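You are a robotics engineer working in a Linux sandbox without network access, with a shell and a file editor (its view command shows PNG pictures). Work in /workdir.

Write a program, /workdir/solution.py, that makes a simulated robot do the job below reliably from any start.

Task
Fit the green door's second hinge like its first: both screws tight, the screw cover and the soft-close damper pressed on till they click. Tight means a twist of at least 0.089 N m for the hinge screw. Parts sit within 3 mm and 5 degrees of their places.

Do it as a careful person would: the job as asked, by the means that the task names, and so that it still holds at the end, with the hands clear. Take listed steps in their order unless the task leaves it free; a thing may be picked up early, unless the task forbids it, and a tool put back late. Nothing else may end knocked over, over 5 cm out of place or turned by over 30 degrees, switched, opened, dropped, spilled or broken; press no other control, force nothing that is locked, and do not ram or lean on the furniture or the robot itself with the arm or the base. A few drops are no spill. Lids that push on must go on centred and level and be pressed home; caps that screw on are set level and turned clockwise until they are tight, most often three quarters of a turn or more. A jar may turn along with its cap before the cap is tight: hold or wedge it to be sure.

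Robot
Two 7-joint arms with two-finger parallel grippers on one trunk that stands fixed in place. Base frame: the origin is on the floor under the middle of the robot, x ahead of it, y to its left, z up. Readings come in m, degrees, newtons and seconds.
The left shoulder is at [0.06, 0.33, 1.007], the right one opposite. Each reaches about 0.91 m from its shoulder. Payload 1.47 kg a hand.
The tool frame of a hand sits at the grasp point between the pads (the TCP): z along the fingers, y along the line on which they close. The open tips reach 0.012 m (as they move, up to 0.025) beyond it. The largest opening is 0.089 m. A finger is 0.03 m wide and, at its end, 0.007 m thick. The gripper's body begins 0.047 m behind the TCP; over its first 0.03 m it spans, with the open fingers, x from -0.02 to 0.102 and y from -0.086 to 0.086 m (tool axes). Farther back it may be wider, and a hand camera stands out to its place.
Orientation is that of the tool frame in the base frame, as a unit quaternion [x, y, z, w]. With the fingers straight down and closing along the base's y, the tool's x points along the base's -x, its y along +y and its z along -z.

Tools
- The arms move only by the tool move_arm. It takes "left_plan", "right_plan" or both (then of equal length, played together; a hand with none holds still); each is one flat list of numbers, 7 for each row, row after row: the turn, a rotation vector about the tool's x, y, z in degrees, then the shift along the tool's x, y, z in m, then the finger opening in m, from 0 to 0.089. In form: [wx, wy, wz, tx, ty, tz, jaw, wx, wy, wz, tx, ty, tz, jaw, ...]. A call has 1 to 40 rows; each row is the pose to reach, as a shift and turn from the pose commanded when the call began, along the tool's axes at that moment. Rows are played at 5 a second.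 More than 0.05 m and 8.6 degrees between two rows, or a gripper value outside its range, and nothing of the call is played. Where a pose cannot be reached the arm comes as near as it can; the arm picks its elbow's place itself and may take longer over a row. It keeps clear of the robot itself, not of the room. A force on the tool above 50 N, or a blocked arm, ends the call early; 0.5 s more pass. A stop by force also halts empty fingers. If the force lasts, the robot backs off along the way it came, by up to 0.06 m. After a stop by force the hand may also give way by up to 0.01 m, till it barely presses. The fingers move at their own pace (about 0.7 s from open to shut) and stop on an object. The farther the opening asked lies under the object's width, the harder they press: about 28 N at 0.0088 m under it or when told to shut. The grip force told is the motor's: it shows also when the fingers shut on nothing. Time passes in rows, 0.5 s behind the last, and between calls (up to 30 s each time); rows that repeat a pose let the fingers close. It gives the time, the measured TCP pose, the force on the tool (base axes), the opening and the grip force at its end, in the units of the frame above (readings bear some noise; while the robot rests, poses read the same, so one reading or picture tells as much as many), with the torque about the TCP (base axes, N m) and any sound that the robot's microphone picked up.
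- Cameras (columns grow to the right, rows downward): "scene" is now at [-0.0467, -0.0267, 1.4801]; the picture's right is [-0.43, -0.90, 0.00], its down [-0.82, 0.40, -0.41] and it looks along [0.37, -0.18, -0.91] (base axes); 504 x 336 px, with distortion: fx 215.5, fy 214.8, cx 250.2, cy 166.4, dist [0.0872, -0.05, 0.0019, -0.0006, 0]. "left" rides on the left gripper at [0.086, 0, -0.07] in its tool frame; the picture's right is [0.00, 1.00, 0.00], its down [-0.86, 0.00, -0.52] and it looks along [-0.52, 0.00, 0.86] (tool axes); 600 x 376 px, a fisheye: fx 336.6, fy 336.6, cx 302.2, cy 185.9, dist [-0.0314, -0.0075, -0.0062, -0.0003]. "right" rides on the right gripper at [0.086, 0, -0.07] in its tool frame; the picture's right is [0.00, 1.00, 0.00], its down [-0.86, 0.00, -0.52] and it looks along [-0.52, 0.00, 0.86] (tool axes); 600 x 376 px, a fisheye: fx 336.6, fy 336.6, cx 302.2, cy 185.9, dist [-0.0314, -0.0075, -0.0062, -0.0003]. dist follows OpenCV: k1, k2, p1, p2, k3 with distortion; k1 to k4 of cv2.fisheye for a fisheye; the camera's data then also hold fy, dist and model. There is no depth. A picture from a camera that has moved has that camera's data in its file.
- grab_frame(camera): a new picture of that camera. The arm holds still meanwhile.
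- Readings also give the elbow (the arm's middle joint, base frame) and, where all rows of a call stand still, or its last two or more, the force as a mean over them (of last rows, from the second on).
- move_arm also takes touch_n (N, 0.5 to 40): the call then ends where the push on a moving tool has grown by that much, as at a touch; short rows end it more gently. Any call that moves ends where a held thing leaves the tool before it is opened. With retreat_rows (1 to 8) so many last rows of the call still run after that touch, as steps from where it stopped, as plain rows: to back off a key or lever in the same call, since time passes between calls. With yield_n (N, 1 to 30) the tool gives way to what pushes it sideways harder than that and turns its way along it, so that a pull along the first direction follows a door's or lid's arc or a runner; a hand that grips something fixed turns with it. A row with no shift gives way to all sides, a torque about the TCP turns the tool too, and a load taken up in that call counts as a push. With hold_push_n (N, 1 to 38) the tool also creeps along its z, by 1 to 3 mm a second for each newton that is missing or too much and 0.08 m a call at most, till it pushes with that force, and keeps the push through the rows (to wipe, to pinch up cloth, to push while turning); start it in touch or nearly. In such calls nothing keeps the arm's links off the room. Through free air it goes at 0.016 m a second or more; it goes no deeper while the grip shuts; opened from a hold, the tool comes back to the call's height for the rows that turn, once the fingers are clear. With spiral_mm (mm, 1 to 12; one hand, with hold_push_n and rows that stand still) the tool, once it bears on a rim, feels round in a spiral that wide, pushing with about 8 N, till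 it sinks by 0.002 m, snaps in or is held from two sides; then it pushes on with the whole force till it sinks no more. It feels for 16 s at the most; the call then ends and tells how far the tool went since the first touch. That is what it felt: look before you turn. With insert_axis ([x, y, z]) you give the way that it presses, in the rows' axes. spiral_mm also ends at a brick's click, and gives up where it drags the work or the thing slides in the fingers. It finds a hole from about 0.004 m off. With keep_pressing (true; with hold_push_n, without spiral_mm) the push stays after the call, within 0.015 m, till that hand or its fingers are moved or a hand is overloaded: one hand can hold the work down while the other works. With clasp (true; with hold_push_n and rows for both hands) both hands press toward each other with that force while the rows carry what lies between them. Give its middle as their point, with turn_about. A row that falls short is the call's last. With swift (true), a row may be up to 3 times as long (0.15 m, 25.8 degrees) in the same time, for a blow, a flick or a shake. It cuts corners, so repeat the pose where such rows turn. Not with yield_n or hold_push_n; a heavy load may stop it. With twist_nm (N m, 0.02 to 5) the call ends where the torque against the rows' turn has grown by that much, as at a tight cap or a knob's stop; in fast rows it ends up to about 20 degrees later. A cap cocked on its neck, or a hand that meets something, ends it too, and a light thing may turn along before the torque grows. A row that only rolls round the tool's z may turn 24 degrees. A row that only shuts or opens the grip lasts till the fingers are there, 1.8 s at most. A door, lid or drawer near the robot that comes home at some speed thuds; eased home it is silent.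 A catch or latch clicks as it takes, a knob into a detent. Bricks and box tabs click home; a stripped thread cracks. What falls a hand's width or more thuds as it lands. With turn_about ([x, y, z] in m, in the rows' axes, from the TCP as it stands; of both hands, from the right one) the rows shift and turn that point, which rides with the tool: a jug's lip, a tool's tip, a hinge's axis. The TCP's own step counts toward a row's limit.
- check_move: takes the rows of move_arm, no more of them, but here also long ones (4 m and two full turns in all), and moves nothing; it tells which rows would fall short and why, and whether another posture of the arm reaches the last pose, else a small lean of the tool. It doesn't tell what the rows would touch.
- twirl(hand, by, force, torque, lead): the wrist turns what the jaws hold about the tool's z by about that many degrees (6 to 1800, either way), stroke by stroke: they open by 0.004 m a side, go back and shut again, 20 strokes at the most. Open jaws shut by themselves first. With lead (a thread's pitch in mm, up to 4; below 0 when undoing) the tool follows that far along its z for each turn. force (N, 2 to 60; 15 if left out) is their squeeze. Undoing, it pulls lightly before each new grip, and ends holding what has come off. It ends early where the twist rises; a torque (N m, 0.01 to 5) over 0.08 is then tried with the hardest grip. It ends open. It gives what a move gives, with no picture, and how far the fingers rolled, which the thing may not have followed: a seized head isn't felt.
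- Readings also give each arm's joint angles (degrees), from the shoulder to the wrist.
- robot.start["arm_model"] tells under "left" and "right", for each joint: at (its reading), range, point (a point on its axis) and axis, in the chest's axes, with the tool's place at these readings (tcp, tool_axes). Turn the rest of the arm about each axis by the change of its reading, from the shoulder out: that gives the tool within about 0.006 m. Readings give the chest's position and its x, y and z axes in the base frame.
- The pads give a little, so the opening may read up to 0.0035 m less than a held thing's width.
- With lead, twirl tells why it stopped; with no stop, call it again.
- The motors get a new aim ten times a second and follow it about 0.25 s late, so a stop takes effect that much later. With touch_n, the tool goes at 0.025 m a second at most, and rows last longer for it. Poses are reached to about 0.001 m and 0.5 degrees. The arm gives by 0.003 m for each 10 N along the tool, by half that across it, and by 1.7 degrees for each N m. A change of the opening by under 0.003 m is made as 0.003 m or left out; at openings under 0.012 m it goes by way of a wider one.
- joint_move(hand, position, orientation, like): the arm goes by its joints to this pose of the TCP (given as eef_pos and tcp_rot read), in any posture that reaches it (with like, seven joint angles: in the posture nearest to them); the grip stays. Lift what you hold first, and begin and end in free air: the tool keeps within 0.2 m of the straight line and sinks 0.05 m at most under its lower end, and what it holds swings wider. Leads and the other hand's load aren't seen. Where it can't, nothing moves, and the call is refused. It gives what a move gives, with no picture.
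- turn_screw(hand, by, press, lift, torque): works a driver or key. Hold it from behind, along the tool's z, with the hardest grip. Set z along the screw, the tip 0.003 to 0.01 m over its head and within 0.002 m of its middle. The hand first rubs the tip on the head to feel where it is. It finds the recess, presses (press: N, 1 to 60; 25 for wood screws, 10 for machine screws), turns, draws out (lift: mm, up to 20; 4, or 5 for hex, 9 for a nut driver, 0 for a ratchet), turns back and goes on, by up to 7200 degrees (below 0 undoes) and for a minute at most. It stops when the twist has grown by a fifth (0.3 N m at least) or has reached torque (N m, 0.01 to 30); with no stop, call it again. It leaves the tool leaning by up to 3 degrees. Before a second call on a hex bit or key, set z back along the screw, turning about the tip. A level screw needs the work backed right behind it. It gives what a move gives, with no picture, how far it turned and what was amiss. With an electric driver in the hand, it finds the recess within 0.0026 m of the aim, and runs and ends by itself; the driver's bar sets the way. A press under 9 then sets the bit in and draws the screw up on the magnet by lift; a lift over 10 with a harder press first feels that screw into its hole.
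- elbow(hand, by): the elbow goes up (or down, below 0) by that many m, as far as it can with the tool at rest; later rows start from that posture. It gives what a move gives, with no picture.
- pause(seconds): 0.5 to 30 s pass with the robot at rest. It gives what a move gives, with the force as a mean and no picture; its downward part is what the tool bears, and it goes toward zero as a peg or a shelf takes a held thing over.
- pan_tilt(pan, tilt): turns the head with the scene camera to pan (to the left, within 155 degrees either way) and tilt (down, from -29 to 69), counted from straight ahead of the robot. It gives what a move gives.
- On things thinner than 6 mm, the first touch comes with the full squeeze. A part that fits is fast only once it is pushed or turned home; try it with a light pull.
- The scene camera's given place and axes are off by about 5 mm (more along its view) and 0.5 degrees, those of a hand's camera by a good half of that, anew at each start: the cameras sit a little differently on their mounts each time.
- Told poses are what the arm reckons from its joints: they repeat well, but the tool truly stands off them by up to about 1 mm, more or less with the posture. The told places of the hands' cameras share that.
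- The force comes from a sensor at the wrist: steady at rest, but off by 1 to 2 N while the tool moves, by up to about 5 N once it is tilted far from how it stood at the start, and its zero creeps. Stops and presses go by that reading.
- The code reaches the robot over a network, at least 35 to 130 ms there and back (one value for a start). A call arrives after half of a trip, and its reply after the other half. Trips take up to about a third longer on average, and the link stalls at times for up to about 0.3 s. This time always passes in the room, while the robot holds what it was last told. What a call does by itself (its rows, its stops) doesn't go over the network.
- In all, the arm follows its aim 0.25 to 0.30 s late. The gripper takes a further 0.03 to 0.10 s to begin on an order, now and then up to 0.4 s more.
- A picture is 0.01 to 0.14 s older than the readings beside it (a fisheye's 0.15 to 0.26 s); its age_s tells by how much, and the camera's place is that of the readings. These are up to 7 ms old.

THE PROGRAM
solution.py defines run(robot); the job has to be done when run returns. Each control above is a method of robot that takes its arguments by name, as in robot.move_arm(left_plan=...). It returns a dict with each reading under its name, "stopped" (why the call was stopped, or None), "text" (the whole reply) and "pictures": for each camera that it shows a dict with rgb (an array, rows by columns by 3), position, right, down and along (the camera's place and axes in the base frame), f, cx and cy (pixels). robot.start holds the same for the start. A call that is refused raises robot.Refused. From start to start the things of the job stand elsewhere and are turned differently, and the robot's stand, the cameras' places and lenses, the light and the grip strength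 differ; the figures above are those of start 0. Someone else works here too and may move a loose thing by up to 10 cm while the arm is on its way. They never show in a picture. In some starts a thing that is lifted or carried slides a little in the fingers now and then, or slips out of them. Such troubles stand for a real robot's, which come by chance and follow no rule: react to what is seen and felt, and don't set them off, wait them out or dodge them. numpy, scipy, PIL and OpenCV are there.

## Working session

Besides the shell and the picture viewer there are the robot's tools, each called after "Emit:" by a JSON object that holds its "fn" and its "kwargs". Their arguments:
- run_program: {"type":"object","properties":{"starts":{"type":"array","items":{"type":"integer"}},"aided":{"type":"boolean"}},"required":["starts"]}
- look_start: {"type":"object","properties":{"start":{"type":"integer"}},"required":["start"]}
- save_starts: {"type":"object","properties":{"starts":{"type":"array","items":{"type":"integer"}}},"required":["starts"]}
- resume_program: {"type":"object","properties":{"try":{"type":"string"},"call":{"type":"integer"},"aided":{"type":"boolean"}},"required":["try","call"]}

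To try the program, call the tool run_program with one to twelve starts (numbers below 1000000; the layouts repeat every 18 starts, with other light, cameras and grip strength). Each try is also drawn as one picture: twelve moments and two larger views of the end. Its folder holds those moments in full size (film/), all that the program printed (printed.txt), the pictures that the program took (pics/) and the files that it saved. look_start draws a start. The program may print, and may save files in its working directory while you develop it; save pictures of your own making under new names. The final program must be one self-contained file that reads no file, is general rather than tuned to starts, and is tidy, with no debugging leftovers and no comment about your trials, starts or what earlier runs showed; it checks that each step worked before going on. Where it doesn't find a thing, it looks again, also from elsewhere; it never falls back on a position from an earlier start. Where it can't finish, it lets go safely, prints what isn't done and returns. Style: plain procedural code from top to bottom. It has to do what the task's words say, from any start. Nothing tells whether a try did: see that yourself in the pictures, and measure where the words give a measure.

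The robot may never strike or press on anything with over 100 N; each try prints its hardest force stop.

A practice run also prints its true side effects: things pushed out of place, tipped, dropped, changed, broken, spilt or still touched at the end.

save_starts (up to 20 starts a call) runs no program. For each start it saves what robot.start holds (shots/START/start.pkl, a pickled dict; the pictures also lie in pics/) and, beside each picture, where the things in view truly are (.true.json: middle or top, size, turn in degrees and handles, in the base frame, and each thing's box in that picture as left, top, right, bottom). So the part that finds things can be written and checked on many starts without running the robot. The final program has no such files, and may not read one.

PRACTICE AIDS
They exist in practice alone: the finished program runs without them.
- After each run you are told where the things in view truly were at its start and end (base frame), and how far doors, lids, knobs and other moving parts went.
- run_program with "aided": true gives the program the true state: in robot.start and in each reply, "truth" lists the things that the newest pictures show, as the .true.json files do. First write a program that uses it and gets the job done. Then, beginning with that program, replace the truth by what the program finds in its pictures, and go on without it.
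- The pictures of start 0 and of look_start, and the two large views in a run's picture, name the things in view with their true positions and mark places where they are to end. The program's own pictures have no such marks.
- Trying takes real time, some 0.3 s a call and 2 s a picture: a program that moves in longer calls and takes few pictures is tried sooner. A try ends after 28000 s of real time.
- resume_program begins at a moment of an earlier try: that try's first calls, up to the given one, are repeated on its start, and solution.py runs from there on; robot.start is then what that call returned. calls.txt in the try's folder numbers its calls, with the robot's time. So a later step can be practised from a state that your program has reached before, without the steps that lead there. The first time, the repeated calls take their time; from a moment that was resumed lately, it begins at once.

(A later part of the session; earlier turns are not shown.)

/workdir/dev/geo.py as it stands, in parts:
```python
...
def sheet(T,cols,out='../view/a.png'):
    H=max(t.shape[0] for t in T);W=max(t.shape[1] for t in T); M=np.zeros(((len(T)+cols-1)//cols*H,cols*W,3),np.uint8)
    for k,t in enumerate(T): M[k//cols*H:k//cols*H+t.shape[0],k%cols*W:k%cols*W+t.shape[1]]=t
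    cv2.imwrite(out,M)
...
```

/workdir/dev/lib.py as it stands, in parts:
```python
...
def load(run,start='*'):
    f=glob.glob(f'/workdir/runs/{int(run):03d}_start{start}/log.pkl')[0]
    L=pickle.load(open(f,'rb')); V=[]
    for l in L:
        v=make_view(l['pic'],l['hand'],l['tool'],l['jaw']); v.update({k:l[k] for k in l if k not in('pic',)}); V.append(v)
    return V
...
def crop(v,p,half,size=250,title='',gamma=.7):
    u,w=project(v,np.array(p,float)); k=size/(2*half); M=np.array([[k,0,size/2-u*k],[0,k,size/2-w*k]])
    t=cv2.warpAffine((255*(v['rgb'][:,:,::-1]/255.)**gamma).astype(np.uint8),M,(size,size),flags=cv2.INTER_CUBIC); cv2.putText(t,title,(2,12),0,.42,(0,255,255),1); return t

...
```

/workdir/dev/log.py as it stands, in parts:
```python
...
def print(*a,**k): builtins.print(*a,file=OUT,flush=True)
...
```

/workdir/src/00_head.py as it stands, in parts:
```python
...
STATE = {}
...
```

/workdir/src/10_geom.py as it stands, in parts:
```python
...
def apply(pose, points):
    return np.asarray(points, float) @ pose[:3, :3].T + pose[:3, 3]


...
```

```bash
cd /workdir; cat > dev/tr.sh <<'E'
#!/bin/bash
# tr.sh RUN START [from to]: trace; without range only the non-move lines
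f=/workdir/runs/$(printf %03d $1)_start$2/trace.txt
if [ -z "$3" ]; then awk '/^#/{n=$1; if ($0~/limit|left the tool|blocked|short/) print; next} {print n, $0}' $f | grep -v "fingers rolled" | sed -E 's/ +/ /g' | cut -c1-150
else awk -v a=$3 -v b=$4 '/^#/{n=substr($1,2)+0} n>=a&&n<=b' $f | sed -E "s/ +/ /g; s/stopped in row [0-9]+ \((left|right) hand\): //; s/\{'touch_n': ([0-9.]+)\}/tn\1/; s/\{'hold_push_n': ([0-9.]+)\}/push\1/" | cut -c1-170; fi
E
chmod +x dev/tr.sh; dev/tr.sh 36 0 | head -90
```

```text
 == step 0 find the things at call 0
#21 driver 0.77 [0.6154 0. ] [ 470.12 -235.48 745.48 -0.93 -0.41 -0.09] [ 470.02 -234.93 809.29 -0.73 0.03 -0.02]
#30 found rack 0.7395652430914953 0.68 [ 290.09 -119.76 755.22 0.03 0.08 0.15]
#30 found cup block 0.7395652430914953 0.76 [ 365.13 -229.68 757. 0.1 -0.06 -0.04]
#30 found hinge 0.7395652430914953 0.63 [ 304.66 -212.45 753.55 74.51 -17.97 0.12]
#30 found damper 0.7395652430914953 0.63 [ 286.7 67.66 740.02 -132.61 -0.17 -0.18]
#30 found cover 0.7395652430914953 0.69 [273.88 -58.16 739.52 102.3 0.1 -0.01]
#30 found first screw 0.7395652430914953 0.62 [ 352.97 -134.5 743.45 15.84 12.55 0.83]
#30 found second screw 0.7395652430914953 0.57 [348.91 -63.89 743.64 -62.15 12.51 -0.47]
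#30 == step 1 clear the hinge's place at call 30
#32 second screw seen 0.7 [348.88 -63.71 743.68 -61.36 12.5 -0.29]
#34 second screw seen 0.0 [348.95 -63.77 743.66 -61.47 12.5 -0.32]
#44 found second screw 0.7395652430914953 0.64 [348.15 22.9 743.89 -83.46 12.49 0.12]
#46 second screw seen 0.73 [347.98 22.17 743.62 -83.61 12.47 0.08]
#48 second screw seen 0.68 [348.06 22.02 743.64 -82.19 12.48 0.39]
#56 == step 2 seat the hinge at call 56
#59 hinge seen 0.61 [ 304.59 -212.21 755.31 74.89 -17.23 -0.06]
#61 hinge seen 0.61 [ 304.35 -212.27 755.07 74.79 -18.8 -0.14]
#67 held hinge 0.66 [-0.04 0.2 0.12 0.07 0.28 -0.04]
#67 fixed door 0.82 [ 0.19 -0.22 0. 0.11 -0. 0. ]
#70 peck 0 0 8.6 [ 0.26 0.43 8.66 -0.12 -0.11 0.16]
#74 peck 0 0 8.0 [ 0.06 0.13 8.06 -0.12 -0.11 0.16]
#78 peck 0.9 0 8.5 [ 0.54 0.16 8.43 0.08 0.12 -0.38]
#81 peck -0.9 0 -0.8 [-0.64 -0.43 -0.74 -0.14 -0.11 0.28]
#84 seated hinge 0.7 [-0.39 -0.5 -0.15 0.08 0.1 -0.12]
#84 == step 3 start the first screw at call 84
#87 first screw seen 0.66 [ 352.54 -134.38 743.52 14.69 12.57 0.58]
#89 first screw seen 0.58 [ 352.96 -134.56 743.58 14.37 12.5 0.51]
#95 held first screw 0.59 [-0.21 0. -0.23 -0.02 -0.38 -0. ]
#98 offered 0.58 [-0.06 -0.12 2.14 0.03 -0.01 -0. ]
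#107 held first screw 0.69 [-0.38 -0.05 0.14 -0. -0.98 -0. ]
#107 fixed hinge 0.65 [ 0.06 -0.49 0.23 -0.16 -0. -0. ]
#109 flange -0.0008672426669819044
#112 peck 0 0 0.3 [-0.29 0.39 0.25 -0.03 -0.32 -0.14]
#116 pull 5.1000000000000005
#119 == step 4 start the second screw at call 119
#122 second screw seen 0.64 [295.72 149.68 743.88 179.51 12.5 -0.22]
#124 second screw seen 0.58 [296.14 149.74 743.95 179.51 12.47 -0.22]
#130 held second screw 0.62 [ 0.62 -0.03 0.49 -0.02 0.33 -0. ]
#133 offered 0.58 [ 0.02 0.05 -0.23 0.06 -0.04 -0. ]
#142 held second screw 0.71 [-0.37 -0.07 0.21 0. -0.91 0. ]
#142 fixed hinge 0.59 [ 0.11 -0.3 -0. -0.37 -0. 0. ]
#144 flange 0.0005077514282189055
#147 peck 0 0 0.3 [-0.31 0.24 0.16 0.31 -0.19 -0.18]
#151 pull 5.3999999999999995
#154 == step 5 tighten the first screw at call 154
#157 driver 0.8897110744174332 [ 470.61 -235.38 745.6 -0.55 -0.46 -0.02]
#163 held driver 0.84 [-0.02 -0.02 0.25 0. -0.11 -0.04]
#165 {'heard': 'click', 'turned': 0.0}
#165 tip 0.0026855398788246942 the twist has grown [([424.0, -33.0, 767.0], 0, -6.0), ([424.0, -77.0, 760.0], 0, 165.0)]
#169 == step 6 tighten the second screw at call 169
#171 held driver 0.81 [-0.36 -0.07 0.43 0.01 0.15 -0.02]
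#173 {'heard': 'click', 'turned': 0.0}
#173 tip 0.0029156047713811972 the twist has grown [([424.0, -32.0, 760.0], 0, 55.0), ([424.0, -77.0, 760.0], 0, 164.0)]
#176 == step 7 put the driver back at call 176
#178 held driver 0.77 [-0.35 -0.19 0.04 -0.07 0.1 -0.07]
#178 fixed tool block 0.65 [-0.31 -0.14 0.09 0.15 0. 0. ]
#180 peck 0 0 0.2 [ 0.29 0.12 0.22 -0.16 0.1 -0.1 ]
#182 == step 8 press the cover on at call 182
#184 cover seen 0.7 [273.99 -58.46 739.71 102.65 0.23 -0. ]
#186 cover seen 0.68 [274.04 -58.29 739.85 102.19 0.39 -0.03]
#192 held cover 0.62 [-0.17 -0. -0.24 0.05 1.44 0.05]
#192 fixed hinge 0.56 [0.27 0.11 0.14 0.49 0. 0. ]
#195 first touch 0.003963414394839493
#203 held cover 0.73 [-6.19 0.01 1.66 0.08 5.97 0.08]
#203 fixed hinge 0.47 [0.12 0.09 0.08 0.41 0. 0. ]
#205 first touch 0.0007950427781919789
#213 held cover 0.73 [0.13 0. 1.53 0.04 3.47 0.02]
#213 fixed hinge 0.5 [ 0.18 0.18 0.13 0.26 0. -0. ]
#216 first touch 0.0023046095844199144
#224 held cover 0.65 [0.17 0. 0.32 0.02 0.38 0. ]
#224 fixed hinge 0.51 [0.17 0.25 0. 0.32 0. 0. ]
#227 first touch 0.0025285699482689994
#235 held cover 0.65 [ 0.09 0. 0.11 0.01 -0.11 -0. ]
#235 fixed hinge 0.53 [0.21 0.31 0.04 0.3 0. 0. ]
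#238 first touch 0.0038153620099493635
#246 held cover 0.64 [ 0.1 0. 0.11 0.02 -0.15 0. ]
#246 fixed hinge 0.52 [ 0.42 0.33 -0.01 0.4 0. 0. ]
#249 first touch 0.003175713638527311
#255 press the cover on: the cover does not click
#269 {'left hand out of reach, approached as far as the arm can': 'row 28 (row 28: joint 5, 6 at its end (1 is at the shoulder); short by 0.023 m and 
#273 found damper 0.7395652430914953 0.62 [ 286.89 67.71 739.99 -132.61 -0.07 -0.16]
#273 found cover 0.7395652430914953 0.78 [279.03 -11.71 740.1 120.68 0.27 -0.15]
#273 == step 8 press the cover on at call 273
#276 cover seen 0.77 [278.93 -11.54 740.29 120.82 0.5 -0.14]
#278 cover seen 0.6 [278.88 -11.79 740.34 120.82 0.68 -0.17]
#284 held cover 0.6 [-0.13 -0. -0.27 0.04 1.22 0.04]
#284 fixed hinge 0.57 [-0. 0.5 0.15 0.44 0. 0. ]
#287 first touch 0.004721318408576702
#295 held cover 0.76 [-4.83 0. 2.95 -0.05 7.3 -0.03]
```

```bash
cd /workdir; ls -l --time-style=full-iso runs/036_start*/ runs/035_start0 runs/031_start0| awk '{print $6,$7,$9}' | cut -c12-19,30- | head -50; for s in 0 1 2; do ls runs/036_start$s/pics | wc -l; done; nproc; uptime
```

```text
00:00:00 calls.txt
11:46:59 film
00:00:00 film.png
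11:46:03 log.pkl
11:43:45 pics
11:46:03 printed.txt
11:36:10 solution.py
11:46:03 states.pkl
11:46:03 trace.txt



00:00:00 calls.txt
12:18:34 film
00:00:00 film.png
12:17:49 log.pkl
12:17:49 pics
12:17:49 printed.txt
12:15:57 solution.py
12:17:49 states.pkl
12:17:49 trace.txt



00:00:00 calls.txt
13:35:30 film
00:00:00 film.png
13:33:47 log.pkl
13:31:48 pics
13:33:47 printed.txt
12:24:37 solution.py
13:33:47 states.pkl
13:33:47 trace.txt



00:00:00 calls.txt
13:00:29 film
00:00:00 film.png
12:59:36 log.pkl
12:59:29 pics
12:59:36 printed.txt
12:24:42 solution.py
12:59:36 states.pkl
12:59:36 trace.txt



194
144
116
2
 13:36:09 up  5:36,  0 users,  load average: 0.01, 0.02, 0.00
```

```bash
cd /workdir; dev/tr.sh 36 0 64 84; dev/tr.sh 36 0 190 215; grep -n "limit" runs/036_start0/trace.txt | cut -c1-250
```

```text
#64 t192 r p[ 294. -250.9 773.2] f75 tilt0.7 F[0.1 0.1 0.2] T[-0.03 -0.05 -0.02] jaw16.0 g28 
#65 t193 r p[ 293.1 -251.5 784.9] f75 tilt0.6 F[ 0.1 0.1 -0.9] T[-0.02 0. -0.01] jaw16.0 g27 
#66 t197 r p[352. -54.7 827.3] f0 tilt17.9 F[ 0.5 0.1 -0.6] T[0.01 0.05 0. ] jaw16.0 g28 
#67 pic 22 right 
held hinge 0.66 [-0.04 0.2 0.12 0.07 0.28 -0.04]
fixed door 0.82 [ 0.19 -0.22 0. 0.11 -0. 0. ]
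#68 t199 r p[381.8 -55.7 809.8] f0 tilt17.6 F[-0.2 0.2 -0.4] T[-0.02 -0.07 0. ] jaw16.0 g28 
#69 t200 r tn2.5 p[382.4 -54.9 800. ] f0 tilt17.7 F[-0.2 0.1 -0.3] T[-0.02 0.01 -0.01] jaw16.0 g27 TOUCH
#70 t201 r tn2.5 p[382.4 -54.7 799.9] f0 tilt17.6 F[-0.5 0.1 0.3] T[-0.01 -0.07 -0.01] jaw16.0 g28 TOUCH
peck 0 0 8.6 [ 0.26 0.43 8.66 -0.12 -0.11 0.16]
#71 t202 r p[381.9 -55.2 809. ] f0 tilt17.7 F[ 0. 0. -0.3] T[ 0.01 -0.04 -0.01] jaw16.0 g28 
#72 t204 r p[381.6 -55. 809.7] f0 tilt17.6 F[ 0.1 0.3 -0.6] T[-0.03 -0.02 0. ] jaw16.0 g27 
#73 t205 r tn2.5 p[382.2 -54.9 799.5] f0 tilt17.7 F[-0.3 0.1 -0.5] T[-0.01 -0.06 0. ] jaw16.0 g28 TOUCH
#74 t206 r tn2.5 p[382.2 -55. 799.3] f0 tilt17.6 F[-0.6 -0.1 0.4] T[-0.04 -0.03 -0.02] jaw16.0 g28 TOUCH
peck 0 0 8.0 [ 0.06 0.13 8.06 -0.12 -0.11 0.16]
#75 t207 r p[382.1 -55.5 809.6] f0 tilt17.8 F[-0.1 0. -0.4] T[ 0.01 -0.05 -0.01] jaw16.0 g28 
#76 t209 r p[383.5 -54.7 809.5] f0 tilt17.8 F[-0.2 0.1 -0.4] T[ 0.01 -0.07 -0.01] jaw16.0 g27 
#77 t210 r tn2.5 p[382.9 -55. 799.9] f0 tilt17.8 F[-0.6 0.2 0.4] T[-0.01 -0.07 0. ] jaw16.0 g28 TOUCH
#78 t211 r tn2.5 p[382.8 -54.8 799.8] f0 tilt17.8 F[-0.4 0.1 0.4] T[ 0.01 -0.03 0. ] jaw16.0 g28 TOUCH
peck 0.9 0 8.5 [ 0.54 0.16 8.43 0.08 0.12 -0.38]
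#79 t212 r p[383.5 -55.9 809.5] f0 tilt17.8 F[ 0.4 0.2 -0.4] T[-0.02 0.02 -0.01] jaw16.0 g28 
#80 t213 r p[381.5 -55. 809. ] f-0 tilt17.6 F[ 0.4 0.1 -0.5] T[0.01 0.04 0. ] jaw16.0 g28 
#81 t215 r tn2.5 p[381.5 -55.6 790.5] f0 tilt17.6 F[0.4 0.4 0.5] T[-0.02 -0.04 0. ] jaw16.0 g28 TOUCH
peck -0.9 0 -0.8 [-0.64 -0.43 -0.74 -0.14 -0.11 0.28]
#82 t217 r p[381.5 -55.7 790.5] f0 tilt17.6 F[0. 0.1 0.2] T[ 0. -0.04 0. ] jaw27.5 g0 
#83 t218 r p[381.4 -55.4 825.8] f0 tilt17.6 F[0.1 0.2 0. ] T[-0.03 -0.03 0. ] jaw27.5 g0 
#84 pic 23 right 
seated hinge 0.7 [-0.39 -0.5 -0.15 0.08 0.1 -0.12]
== step 3 start the first screw at call 84
#190 t527 r p[274.3 -58.6 774.5] f102 tilt0.4 F[ 0.5 -0.2 0.4] T[ 0.04 0.04 -0.01] jaw61.9 g28 
#191 t531 r p[404. -54.5 815.3] f0 tilt0.1 F[0.7 0. 0.6] T[ 0.01 0.07 -0.02] jaw61.9 g27 
#192 pic 40 right 
held cover 0.62 [-0.17 -0. -0.24 0.05 1.44 0.05]
fixed hinge 0.56 [0.27 0.11 0.14 0.49 0. 0. ]
#193 t533 r p[423.4 -54.5 801.7] f0 tilt1.4 F[0.4 0. 0.3] T[ 0.02 0.03 -0.02] jaw61.9 g28 
#194 t535 r tn2.5 p[423.4 -54.3 790.2] f0 tilt1.4 F[0.6 0.3 1. ] T[-0.03 0.05 -0.02] jaw61.9 g28 TOUCH
#195 t536 r tn2.5 p[423.3 -54.4 790.2] f0 tilt1.4 F[ 0.4 -0.1 1.1] T[-0.02 0.07 -0.02] jaw61.9 g28 TOUCH
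first touch 0.003963414394839493
#196 t538 r push8 p[423.9 -53.9 790.2] f0 tilt1.5 F[-0.7 -0.4 6.4] T[-0.06 0.11 -0.03] jaw61.9 g28 
#197 t540 r push15 p[424.3 -53.6 790.2] f0 tilt1.5 F[-3.6 -2.9 14.8] T[-0.14 0.17 -0.05] jaw61.9 g28 
#198 t543 r push22 p[424.4 -53.6 790.2] f0 tilt1.5 F[-7.1 -5. 21.8] T[-0.2 0.24 -0.16] jaw61.9 g28 
#199 t545 r push30 p[426.7 -52.7 784.8] f0 tilt1.6 F[-7.3 -7.2 30.2] T[-0.36 0.27 -0.1 ] jaw61.9 g28 
#200 t547 r p[421.2 -56.3 790.7] f1 tilt1.5 F[0.1 0. 0. ] T[ 0.01 -0.02 -0.01] jaw61.9 g27 
#201 t548 r p[423.8 -54.1 807.3] f0 tilt1.5 F[ 0.3 -0.2 0.5] T[ 0.04 0.03 -0.02] jaw61.9 g27 
#202 t549 r p[403.1 -54.4 817. ] f-0 tilt1.5 F[0.2 0. 0.4] T[0. 0.01 0. ] jaw61.9 g27 
#203 pic 41 right 
held cover 0.73 [-6.19 0.01 1.66 0.08 5.97 0.08]
fixed hinge 0.47 [0.12 0.09 0.08 0.41 0. 0. ]
#204 t553 r p[427. -54.2 800.6] f0 tilt7.3 F[ 0.4 -0.2 0.6] T[0.02 0.06 0. ] jaw61.9 g27 
#205 t556 r tn2.5 p[427.3 -54.3 785.8] f0 tilt7.2 F[ 0.1 -1.3 0.2] T[-0.05 0.05 -0.02] jaw61.9 g27 TOUC
first touch 0.0007950427781919789
#206 t558 r push8 p[427.7 -54.5 785.5] f0 tilt7.1 F[-2.8 -4.1 5.9] T[-0.05 0.13 -0.03] jaw61.9 g27 
#207 t560 r push15 p[427.7 -54.4 785.5] f0 tilt7.1 F[-5.7 -6.8 14.4] T[-0.14 0.25 -0.04] jaw61.9 g27 
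#208 t562 r push22 p[428.6 -55. 784.6] f0 tilt6.9 F[-7.8 -8.9 20.7] T[-0.23 0.37 0. ] jaw61.9 g28 
#209 t564 r push30 p[428.8 -55. 784.3] f0 tilt6.7 F[-10.9 -13.3 28.4] T[-0.15 0.57 0.1 ] jaw61.9 g28 
#210 t566 r p[428.1 -52.8 792.5] f0 tilt7.9 F[0.3 0. 0.2] T[ 0. 0.02 -0.01] jaw61.9 g27 
#211 t567 r p[427.5 -54.9 805.8] f0 tilt7.3 F[0.5 0. 0.2] T[ 0. 0.06 -0.01] jaw61.9 g27 
#212 t569 r p[407.1 -55.3 814.3] f-0 tilt7.5 F[0.3 0.1 0.6] T[0. 0.04 0.01] jaw61.9 g27 
#213 pic 42 right 
held cover 0.73 [0.13 0. 1.53 0.04 3.47 0.02]
fixed hinge 0.5 [ 0.18 0.18 0.13 0.26 0. -0. ]
#214 t570 r p[426.5 -53.8 799.9] f0 tilt10.8 F[0.2 0. 0.6] T[ 0.01 0.04 -0.01] jaw61.9 g27 
#215 t573 r tn2.5 p[427.2 -54.9 785.9] f0 tilt10.8 F[ 1.4 -1.2 -1.3] T[-0.03 0.01 0.01] jaw61.9 g28 TOUCH
811:#629 t1412 r {'touch_n': 2.5} p[278.7 -14.5 763.1] f120 tilt10.3 F[ 0.1 -0.4  0.7] T[ 0.04 -0.06  0.  ] jaw61.9 g27 stopped in row 8 (right hand): the force on the tool passed its limit at 50 N (the readings are from after the stop); th
```

```bash
cd /workdir/dev; cat > r2.py <<'E'
from lib import *
V=load(36,0); out=[]
for v in V:
    T={t['name']:t for t in v['truth'] or []}
    if 'loose cup hinge' in T and v['call']>80 and v['call']<300:
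        t=T['loose cup hinge']; c=T.get('hinge screw cover',{})
        print(v['call'],t['centre'],t.get('yaw'),t.get('tilt'),[u['centre'] for u in v['truth'] if u['name']=='hinge screw' and u['centre'][2]>.755],c.get('centre'),c.get('yaw'),c.get('tilt'))
for i in (40,41,42):
    v=V[i]; STATE.update(v['state']); out.append(crop(v,apply(STATE['things']['door'],(0,0,0.01)),150,600))
sheet(out,3)
E
python3 r2.py
```

```text
84 [0.388, -0.055, 0.767] -90.0 0 [] [0.274, -0.059, 0.745] 12.0 0
87 [0.388, -0.055, 0.767] -90.0 0 [] [0.274, -0.059, 0.745] 12.0 0
89 [0.388, -0.055, 0.767] -90.0 0 [] [0.274, -0.059, 0.745] 12.0 0
95 [0.388, -0.055, 0.767] -90.0 0 [[0.336, 0.006, 0.884]] [0.274, -0.059, 0.745] 12.0 0
98 [0.388, -0.055, 0.767] -90.0 0 [[0.336, 0.006, 0.884]] [0.274, -0.059, 0.745] 12.0 0
107 [0.388, -0.055, 0.767] -90.0 0 [[0.424, -0.077, 0.782]] [0.274, -0.059, 0.745] 12.0 0
122 [0.388, -0.055, 0.767] -90.0 0 [[0.424, -0.077, 0.767]] [0.274, -0.059, 0.745] 12.0 0
124 [0.388, -0.055, 0.767] -90.0 0 [[0.424, -0.077, 0.767]] [0.274, -0.059, 0.745] 12.0 0
130 [0.388, -0.055, 0.767] -90.0 0 [[0.335, 0.006, 0.881], [0.424, -0.077, 0.767]] [0.274, -0.059, 0.745] 12.0 0
133 [0.388, -0.055, 0.767] -90.0 0 [[0.335, 0.006, 0.881], [0.424, -0.077, 0.767]] [0.274, -0.059, 0.745] 12.0 0
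142 [0.388, -0.055, 0.767] -90.0 0 [[0.424, -0.033, 0.782], [0.424, -0.077, 0.767]] [0.274, -0.059, 0.745] 12.0 0
157 [0.387, -0.056, 0.767] -90.0 6 [[0.424, -0.033, 0.767], [0.424, -0.077, 0.767]] [0.274, -0.059, 0.745] 12.0 0
163 [0.387, -0.056, 0.767] -90.0 6 [[0.424, -0.033, 0.767], [0.424, -0.077, 0.767]] [0.274, -0.059, 0.745] 12.0 0
171 [0.388, -0.055, 0.767] -90.0 0 [[0.424, -0.033, 0.767], [0.424, -0.077, 0.76]] [0.274, -0.059, 0.745] 12.0 0
178 [0.388, -0.055, 0.767] -90.0 0 [[0.424, -0.032, 0.76], [0.424, -0.078, 0.76]] [0.274, -0.059, 0.745] 12.0 0
184 [0.388, -0.055, 0.767] -90.0 0 [[0.424, -0.032, 0.76], [0.424, -0.078, 0.76]] [0.274, -0.059, 0.745] 12.0 0
186 [0.388, -0.055, 0.767] -90.0 0 [[0.424, -0.032, 0.76], [0.424, -0.078, 0.76]] [0.274, -0.059, 0.745] 12.0 0
192 [0.388, -0.055, 0.767] -90.0 0 [[0.424, -0.032, 0.76], [0.424, -0.078, 0.76]] [0.404, -0.054, 0.798] -90.0 0
203 [0.388, -0.055, 0.767] -90.0 0 [[0.424, -0.032, 0.76], [0.424, -0.077, 0.76]] [0.401, -0.054, 0.805] -90.0 1
213 [0.388, -0.055, 0.767] -90.0 0 [[0.424, -0.032, 0.76], [0.424, -0.077, 0.76]] [0.407, -0.055, 0.803] -90.0 2
224 [0.388, -0.055, 0.767] -90.0 0 [[0.424, -0.032, 0.76], [0.424, -0.077, 0.76]] [0.406, -0.055, 0.802] -90.0 6
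235 [0.388, -0.055, 0.767] -90.0 0 [[0.424, -0.032, 0.76], [0.424, -0.077, 0.76]] [0.406, -0.055, 0.802] -90.0 6
246 [0.388, -0.055, 0.767] -89.0 0 [[0.424, -0.032, 0.76], [0.424, -0.077, 0.76]] [0.407, -0.054, 0.802] -90.0 6
265 [0.388, -0.055, 0.767] -89.0 0 [[0.424, -0.032, 0.76], [0.424, -0.077, 0.76]] [0.279, -0.012, 0.745] 30.0 0
267 [0.388, -0.055, 0.767] -89.0 0 [[0.424, -0.032, 0.76], [0.424, -0.077, 0.76]] [0.279, -0.012, 0.745] 30.0 0
271 [0.388, -0.055, 0.767] -89.0 0 [[0.424, -0.032, 0.76], [0.424, -0.077, 0.76]] [0.279, -0.012, 0.745] 30.0 0
273 [0.388, -0.055, 0.767] -89.0 0 [[0.424, -0.032, 0.76], [0.424, -0.077, 0.76]] [0.279, -0.012, 0.745] 30.0 0
276 [0.388, -0.055, 0.767] -89.0 0 [[0.424, -0.032, 0.76], [0.424, -0.077, 0.76]] [0.279, -0.012, 0.745] 30.0 0
278 [0.388, -0.055, 0.767] -89.0 0 [[0.424, -0.032, 0.76], [0.424, -0.077, 0.76]] [0.279, -0.012, 0.745] 30.0 0
284 [0.388, -0.055, 0.767] -89.0 0 [[0.424, -0.032, 0.76], [0.424, -0.077, 0.76]] [0.404, -0.054, 0.798] -90.0 1
295 [0.388, -0.055, 0.767] -89.0 0 [[0.424, -0.032, 0.76], [0.424, -0.077, 0.76]] [0.402, -0.055, 0.805] -90.0 4
```

View /workdir/view/a.png

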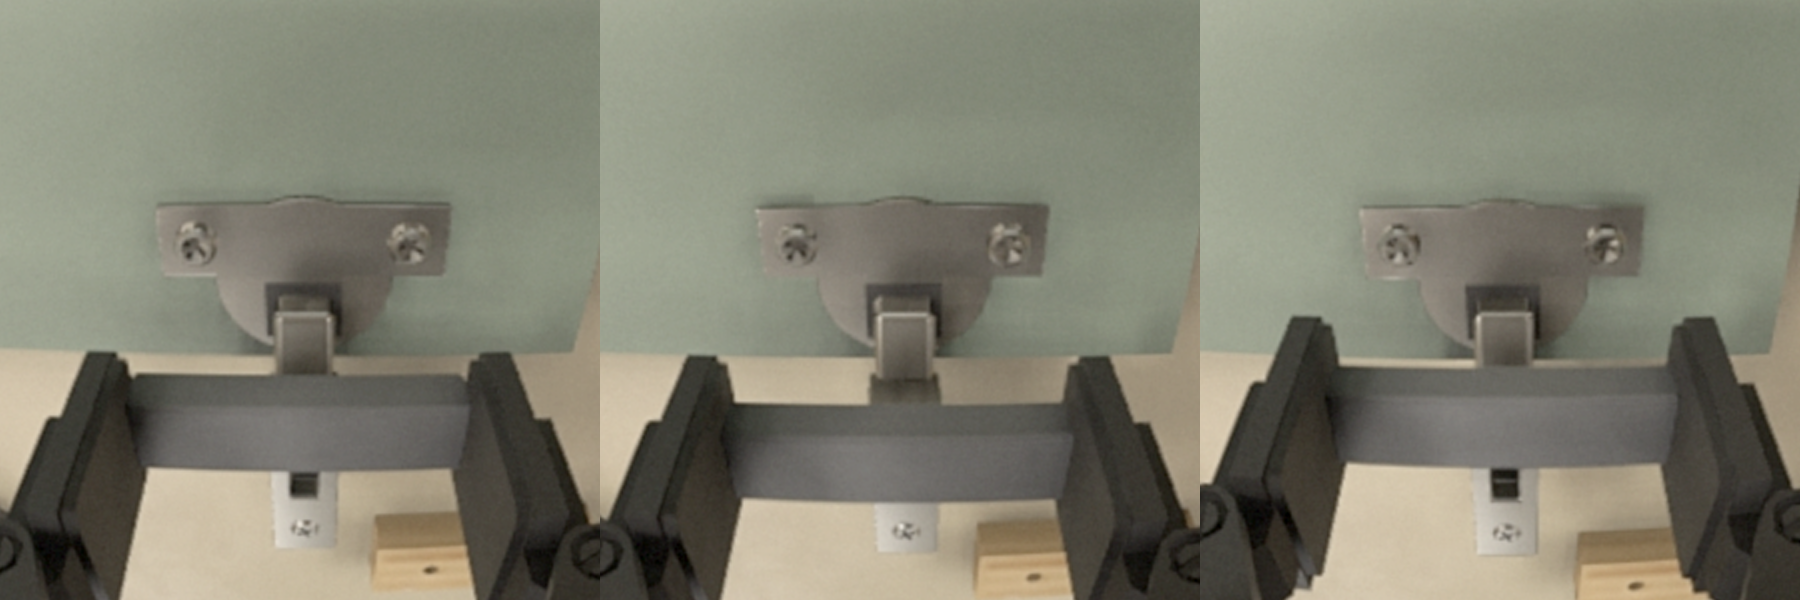

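```bash
cd /workdir; for r in 031 032 033 034 035; do echo $r $(stat -c %y runs/${r}_start0/solution.py | cut -c12-19) $(stat -c %y runs/${r}_start0/trace.txt | cut -c12-19) $(stat -c %y runs/${r}_start0/film | cut -c12-19); done; stat -c %y runs/036_start2/solution.py runs/036_start2/trace.txt | cut -c12-19; dev/tr.sh 36 2 | sed -n 8,60p
```

```text
031 11:36:10 11:46:03 11:46:59
032 11:48:12 12:01:01 12:01:42
033 12:03:01 12:05:06 12:06:22
034 12:07:50 12:13:36 12:14:23
035 12:15:57 12:17:49 12:18:34
12:24:42
12:49:43
#30 found first screw 0.740717334040829 0.58 [338.84 179.56 744.66 174.13 12.45 -1.27]
#30 found second screw 0.740717334040829 0.57 [ 347.94 -105.83 744.76 -106.64 12.55 0.3 ]
#30 == step 1 clear the hinge's place at call 30
#33 cover seen 0.69 [349.3 -30.38 740.67 2.47 0.09 -0.03]
#35 cover seen 0.62 [349.52 -30.26 740.65 2.38 0.37 -0.04]
#43 == step 2 seat the hinge at call 43
#46 hinge seen 0.72 [ 263.52 -159.3 755.45 87.61 -17.44 0.72]
#48 hinge seen 0.6 [ 263.71 -159.18 754.93 88.13 -17.81 -0.54]
#54 held hinge 0.66 [ 0.41 0.14 0.46 0.07 -0.59 0.08]
#54 fixed door 0.69 [-0.53 0.6 -0.35 0.22 -0. 0. ]
#56 peck 0 0 -0.9 [-0.39 0.15 -0.82 0.14 -0.06 -0.26]
#59 seated hinge 0.59 [-0.04 0.46 -0.58 0.06 0.4 0.12]
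#59 == step 3 start the first screw at call 59
#62 first screw seen 0.66 [338.48 180.22 744.83 179.61 12.5 -0.08]
#64 first screw seen 0.58 [ 338.65 180.45 744.83 -179.46 12.5 0.12]
#70 held first screw 0.64 [ 0.02 0.4 -0.12 -0.01 -0.09 0. ]
#73 offered 0.53 [-0.03 0.24 0.35 -0.17 -0.03 0. ]
#82 held first screw 0.65 [ 0.03 -0.05 -0.21 -0.05 -1.2 0. ]
#82 fixed hinge 0.61 [ 0.65 -0.44 0.08 -0.55 -0. -0.01]
#84 flange 0.00021367929983950873
#87 peck 0 0 0.2 [-0.21 0.04 0.63 0.32 -0.01 -0.37]
#91 pull 5.6
#95 == step 4 start the second screw at call 95
#99 second screw seen 0.71 [ 349.33 -105.73 744.75 -110.28 12.32 2.09]
#101 second screw seen 0.67 [ 349.3 -105.53 744.87 -107.97 12.51 0.01]
#107 held second screw 0.53 [ 0.22 0.22 0.33 -0.02 -0.2 -0. ]
#110 offered 0.47 [ 0.03 0.47 -0.33 -0.04 0.01 -0. ]
#119 held second screw 0.59 [ 0.21 0.01 -0.3 -0.02 -0.89 0. ]
#119 fixed hinge 0.28 [ 0.41 1.27 -0.1 -0.31 -0. -0. ]
#119 start the second screw: the hinge is not where it was
#132 {'left hand out of reach, approached as far as the arm can': 'row 29 (row 29: joint 6 at its end (1 is at the shoulder); short by 0.005 m and 2.0
#136 found damper 0.740717334040829 0.59 [265.53 28.22 740.86 -53.97 -0.02 0.02]
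#136 found cover 0.740717334040829 0.65 [325.88 79.13 740.25 89.51 -0.09 -0.17]
#136 found second screw 0.740717334040829 0.38 [281.06 156.08 744.68 92.3 12.49 -0.8 ]
#136 found second screw 0.762717334040829 0.0 False
#136 found second screw None 0.5 [280.15 155.34 751.71 -38.47 86.46 75.91]
#136 == step 4 start the second screw at call 136
#139 offered 0.57 [-0.03 -1.07 1.87 0.15 -0.01 -0. ]
#145 held second screw 0.55 [ 5.88 -0.42 4.74 -0.07 7.75 -0.01]
#145 fixed hinge 0.29 [ 0.09 1.6 -0.09 -0.21 -0. -0. ]
#145 start the second screw: the hinge is not where it was
#159 {'left hand out of reach, approached as far as the arm can': 'row 30 (row 30: joint 5, 6 at its end (1 is at the shoulder); short by 0.022 m and 
#163 found damper 0.740717334040829 0.61 [265.62 28.18 740.2 -53.99 0.01 0. ]
#163 found cover 0.740717334040829 0.68 [325.96 79.28 739.74 89.66 -0.1 0. ]
#163 found second screw 0.740717334040829 0.66 [289.89 148.78 744.71 141.79 12.56 -0.48]
#163 == step 4 start the second screw at call 163
#165 second screw seen 0.7 [290.22 148.49 744.78 145.53 12.55 0.33]
#167 second screw seen 0.6 [289.86 148.51 744.73 148. 12.53 0.87]
#173 held second screw 0.71 [ 0.23 0.21 0.38 -0.02 0.62 -0. ]
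#176 offered 0.55 [-0.02 0.43 1.63 -0.08 0.02 -0. ]
#185 held second screw 0.6 [-0.14 0.08 -0.24 0.02 0.38 -0. ]
#185 fixed hinge 0.29 [ 0.19 1.76 -0.11 -0.16 -0. -0. ]
#185 start the second screw: the hinge is not where it was
```

```bash
cd /workdir; dev/tr.sh 36 1 | sed -n 9,200p | grep -v "^#[0-9]* found"
```

```text
#30 == step 1 clear the hinge's place at call 30
#33 damper seen 0.55 [ 385.78 -102.89 739.56 168.86 -0.06 0.44]
#35 damper seen 0.62 [ 385.69 -103.06 739.81 168.54 0.05 0.01]
#43 == step 2 seat the hinge at call 43
#46 hinge seen 0.6 [ 438.09 -227.5 752.08 107.87 5.83 8.25]
#48 hinge seen 0.61 [ 438.14 -227.64 752.3 107.66 5.64 8.26]
#54 held hinge 0.37 [ 3.18 0.14 2.08 -1.05 0.17 -0.44]
#54 seat the hinge: the hinge does not sit right in the fingers
#69 == step 2 seat the hinge at call 69
#72 hinge seen 0.62 [321.28 197.57 754.83 60.03 -19.4 -1. ]
#74 hinge seen 0.59 [321.39 197.41 754.98 59.74 -19.02 -0.39]
#80 held hinge 0.58 [ 1.13 -0.09 0.39 -0.19 0.11 -0.09]
#80 fixed door 0.78 [-0.32 -0.38 -0.02 -0.06 -0. -0. ]
#83 peck 0 0 10.4 [ 0.41 0.25 10.31 0. 0.07 0.13]
#86 peck 0 0 1.0 [ 0.39 0.27 1.13 -0.11 -0.27 0.12]
#89 seated hinge 0.52 [-0.43 -0.05 0.01 0.07 -0.28 -0.35]
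#89 == step 3 start the first screw at call 89
#92 first screw seen 0.62 [364.15 -50.74 743.61 105.58 12.5 -0.52]
#94 first screw seen 0.03 [363.74 -56.26 743.63 108.45 12.5 0.1 ]
#106 first screw seen 0.65 [ 309.26 -113.59 743.61 65.6 12.5 1.21]
#108 first screw seen 0.62 [ 309.22 -113.48 743.59 66.78 12.49 1.47]
#114 held first screw 0.53 [ 5.12 0.27 -4.9 -0.01 -8.03 0. ]
#117 offered 0.31 [ 0.02 0.74 -1.76 0.01 0. -0. ]
#117 start the first screw: the head of the first screw is not to be seen
#121 t362 l {'touch_n': 2.5} p[315. 210.7 766.9] f-90 tilt8.0 F[0.1 0.2 0.4] T[-0.02 0.02 -0.01] jaw4.1 g26 stopped in row 9 (left hand): the force on
#121 {'stops so far': '1, the hardest at 50 N'}
#122 {'stops so far': '1, the hardest at 50 N'}
#123 {'stops so far': '1, the hardest at 50 N'}
#124 {'stops so far': '1, the hardest at 50 N'}
#125 {'stops so far': '1, the hardest at 50 N'}
#127 {'stops so far': '1, the hardest at 50 N'}
#129 {'stops so far': '1, the hardest at 50 N'}
#130 {'stops so far': '1, the hardest at 50 N'}
#132 {'stops so far': '1, the hardest at 50 N'}
#133 == step 3 start the first screw at call 133
#134 {'stops so far': '1, the hardest at 50 N'}
#135 first screw seen 0.59 [315.52 189.04 743.53 84.97 12.54 0.21]
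#136 {'stops so far': '1, the hardest at 50 N'}
#137 first screw seen 0.53 [315.37 188.95 743.54 84.23 12.57 0.05]
#138 {'stops so far': '1, the hardest at 50 N'}
#139 {'stops so far': '1, the hardest at 50 N'}
#140 {'stops so far': '1, the hardest at 50 N'}
#141 {'stops so far': '1, the hardest at 50 N'}
#142 {'stops so far': '1, the hardest at 50 N'}
#143 held first screw 0.53 [ 2.01 0.13 -2.19 -0.01 -8.25 0. ]
#144 {'stops so far': '1, the hardest at 50 N'}
#145 {'stops so far': '1, the hardest at 50 N'}
#146 offered 0.33 [ 0.04 1.16 -0.41 -0.1 -0.02 -0. ]
#146 start the first screw: the head of the first screw is not to be seen
#147 {'stops so far': '1, the hardest at 50 N'}
#148 {'stops so far': '1, the hardest at 50 N'}
#149 {'stops so far': '1, the hardest at 50 N'}
#150 {'stops so far': '1, the hardest at 50 N'}
#151 {'stops so far': '1, the hardest at 50 N'}
#152 {'stops so far': '1, the hardest at 50 N'}
#153 {'stops so far': '1, the hardest at 50 N'}
#154 {'stops so far': '1, the hardest at 50 N'}
#155 {'stops so far': '1, the hardest at 50 N'}
#157 {'stops so far': '1, the hardest at 50 N'}
#159 {'stops so far': '1, the hardest at 50 N'}
#160 {'stops so far': '1, the hardest at 50 N'}
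#161 {'stops so far': '1, the hardest at 50 N'}
#163 {'stops so far': '1, the hardest at 50 N'}
#164 == step 3 start the first screw at call 164
#165 {'stops so far': '1, the hardest at 50 N'}
#166 first screw seen 0.63 [314.52 190.15 743.5 87.26 12.52 0.71]
#167 {'stops so far': '1, the hardest at 50 N'}
#168 first screw seen 0.61 [314.61 189.66 743.56 90.86 12.45 1.49]
#169 {'stops so far': '1, the hardest at 50 N'}
#170 {'stops so far': '1, the hardest at 50 N'}
#171 {'stops so far': '1, the hardest at 50 N'}
#172 {'stops so far': '1, the hardest at 50 N'}
#173 {'stops so far': '1, the hardest at 50 N'}
#174 held first screw 0.52 [ 2.13 0.17 -2.06 -0. -8.09 0. ]
#175 {'stops so far': '1, the hardest at 50 N'}
#176 {'stops so far': '1, the hardest at 50 N'}
#177 offered 0.41 [-0.06 -0.08 2.07 -0.13 -0.01 -0. ]
#178 {'stops so far': '1, the hardest at 50 N'}
#179 {'stops so far': '1, the hardest at 50 N'}
#180 {'stops so far': '1, the hardest at 50 N'}
#181 {'stops so far': '1, the hardest at 50 N'}
#182 {'stops so far': '1, the hardest at 50 N'}
#183 {'stops so far': '1, the hardest at 50 N'}
#184 {'stops so far': '1, the hardest at 50 N'}
#185 {'stops so far': '1, the hardest at 50 N'}
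#186 held first screw 0.59 [-0.27 -0.08 0.29 -0.01 0.69 0. ]
#186 fixed hinge 0.57 [ 0.24 0.2 0.02 0.18 0. -0. ]
#187 {'stops so far': '1, the hardest at 50 N'}
#188 {'stops so far': '1, the hardest at 50 N'}
#188 flange -0.0016521894840688667
#189 {'stops so far': '1, the hardest at 50 N'}
#190 {'stops so far': '1, the hardest at 50 N'}
#191 {'stops so far': '1, the hardest at 50 N'}
#192 {'stops so far': '1, the hardest at 50 N'}
#192 peck 0 0 2.7 [-2.66 0.06 -0.23 0.09 0.07 -0.12]
#193 {'stops so far': '1, the hardest at 50 N'}
#194 {'stops so far': '1, the hardest at 50 N'}
#195 {'stops so far': '1, the hardest at 50 N'}
#196 {'stops so far': '1, the hardest at 50 N'}
#196 peck 0 0 2.6 [-2.57 0.55 -0.25 -0.01 -0.16 0.2 ]
#197 {'stops so far': '1, the hardest at 50 N'}
#198 {'stops so far': '1, the hardest at 50 N'}
#199 {'stops so far': '1, the hardest at 50 N'}
#200 {'stops so far': '1, the hardest at 50 N'}
#200 peck 0.9 0 0.3 [-0.26 0.5 0.86 0.19 0.31 -0.37]
#201 {'stops so far': '1, the hardest at 50 N'}
#203 {'stops so far': '1, the hardest at 50 N'}
#204 {'stops so far': '1, the hardest at 50 N'}
#204 pull 3.1
#205 {'stops so far': '1, the hardest at 50 N'}
#206 {'stops so far': '1, the hardest at 50 N'}
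#207 {'stops so far': '1, the hardest at 50 N'}
#207 == step 4 start the second screw at call 207
#208 {'stops so far': '1, the hardest at 50 N'}
#209 {'stops so far': '1, the hardest at 50 N'}
#210 second screw seen 0.56 [ 310.14 -187.87 743.49 150.38 12.44 -1.21]
#211 {'stops so far': '1, the hardest at 50 N'}
#212 second screw seen 0.58 [ 309.81 -187.78 743.42 150.04 12.44 -1.29]
#213 {'stops so far': '1, the hardest at 50 N'}
#214 {'stops so far': '1, the hardest at 50 N'}
#215 {'stops so far': '1, the hardest at 50 N'}
#216 {'stops so far': '1, the hardest at 50 N'}
#217 {'stops so far': '1, the hardest at 50 N'}
#218 {'stops so far': '1, the hardest at 50 N'}
#219 held second screw 0.53 [ 1.97 -0.06 -2.21 0.01 -8.08 -0. ]
#220 {'stops so far': '1, the hardest at 50 N'}
#221 {'stops so far': '1, the hardest at 50 N'}
#222 {'stops so far': '1, the hardest at 50 N'}
#223 offered 0.39 [-0.01 0.01 1.68 0.01 0. 0. ]
#224 {'stops so far': '1, the hardest at 50 N'}
#225 {'stops so far': '1, the hardest at 50 N'}
#226 {'stops so far': '1, the hardest at 50 N'}
#227 {'stops so far': '1, the hardest at 50 N'}
#228 {'stops so far': '1, the hardest at 50 N'}
#229 {'stops so far': '1, the hardest at 50 N'}
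#230 {'stops so far': '1, the hardest at 50 N'}
#231 {'stops so far': '1, the hardest at 50 N'}
#232 held second screw 0.61 [-0.45 -0.06 0.47 0.01 -0.3 0. ]
#232 fixed hinge 0.51 [ 0.31 -0.37 0.05 -0.38 0. 0. ]
#233 {'stops so far': '1, the hardest at 50 N'}
#234 {'stops so far': '1, the hardest at 50 N'}
#234 flange -0.001222408592959523
#235 {'stops so far': '1, the hardest at 50 N'}
#236 {'stops so far': '1, the hardest at 50 N'}
#237 {'stops so far': '1, the hardest at 50 N'}
#238 {'stops so far': '1, the hardest at 50 N'}
#238 peck 0 0 2.7 [-2.73 -0.3 0.06 -0. -0. -0.03]
#239 {'stops so far': '1, the hardest at 50 N'}
#240 {'stops so far': '1, the hardest at 50 N'}
#241 {'stops so far': '1, the hardest at 50 N'}
#242 {'stops so far': '1, the hardest at 50 N'}
#242 peck 0 0 2.9 [-2.93 0.09 0.13 -0. -0. -0.03]
#243 {'stops so far': '1, the hardest at 50 N'}
#244 {'stops so far': '1, the hardest at 50 N'}
#245 {'stops so far': '1, the hardest at 50 N'}
#246 {'stops so far': '1, the hardest at 50 N'}
#246 peck 0.9 0 3.0 [-3.03 0.96 0.38 -0. -0. -0.03]
#247 {'stops so far': '1, the hardest at 50 N'}
#248 {'stops so far': '1, the hardest at 50 N'}
#249 {'stops so far': '1, the hardest at 50 N'}
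#250 {'stops so far': '1, the hardest at 50 N'}
#250 peck -0.9 0 3.0 [-3.03 -0.89 -0.65 -0. -0. -0.03]
#251 {'stops so far': '1, the hardest at 50 N'}
#252 {'stops so far': '1, the hardest at 50 N'}
#253 {'stops so far': '1, the hardest at 50 N'}
#254 {'stops so far': '1, the hardest at 50 N'}
#254 peck 0 0.9 2.9 [-2.94 0.31 -0.34 0.06 -0.25 -0.03]
#255 {'stops so far': '1, the hardest at 50 N'}
#256 {'stops so far': '1, the hardest at 50 N'}
#257 {'stops so far': '1, the hardest at 50 N'}
#257 peck 0 -0.9 0.5 [-0.53 0.28 0.95 -0.13 0.33 0.54]
#258 {'stops so far': '1, the hardest at 50 N'}
#260 {'stops so far': '1, the hardest at 50 N'}
#261 {'stops so far': '1, the hardest at 50 N'}
#261 pull 5.3
#262 {'stops so far': '1, the hardest at 50 N'}
#263 {'stops so far': '1, the hardest at 50 N'}
```

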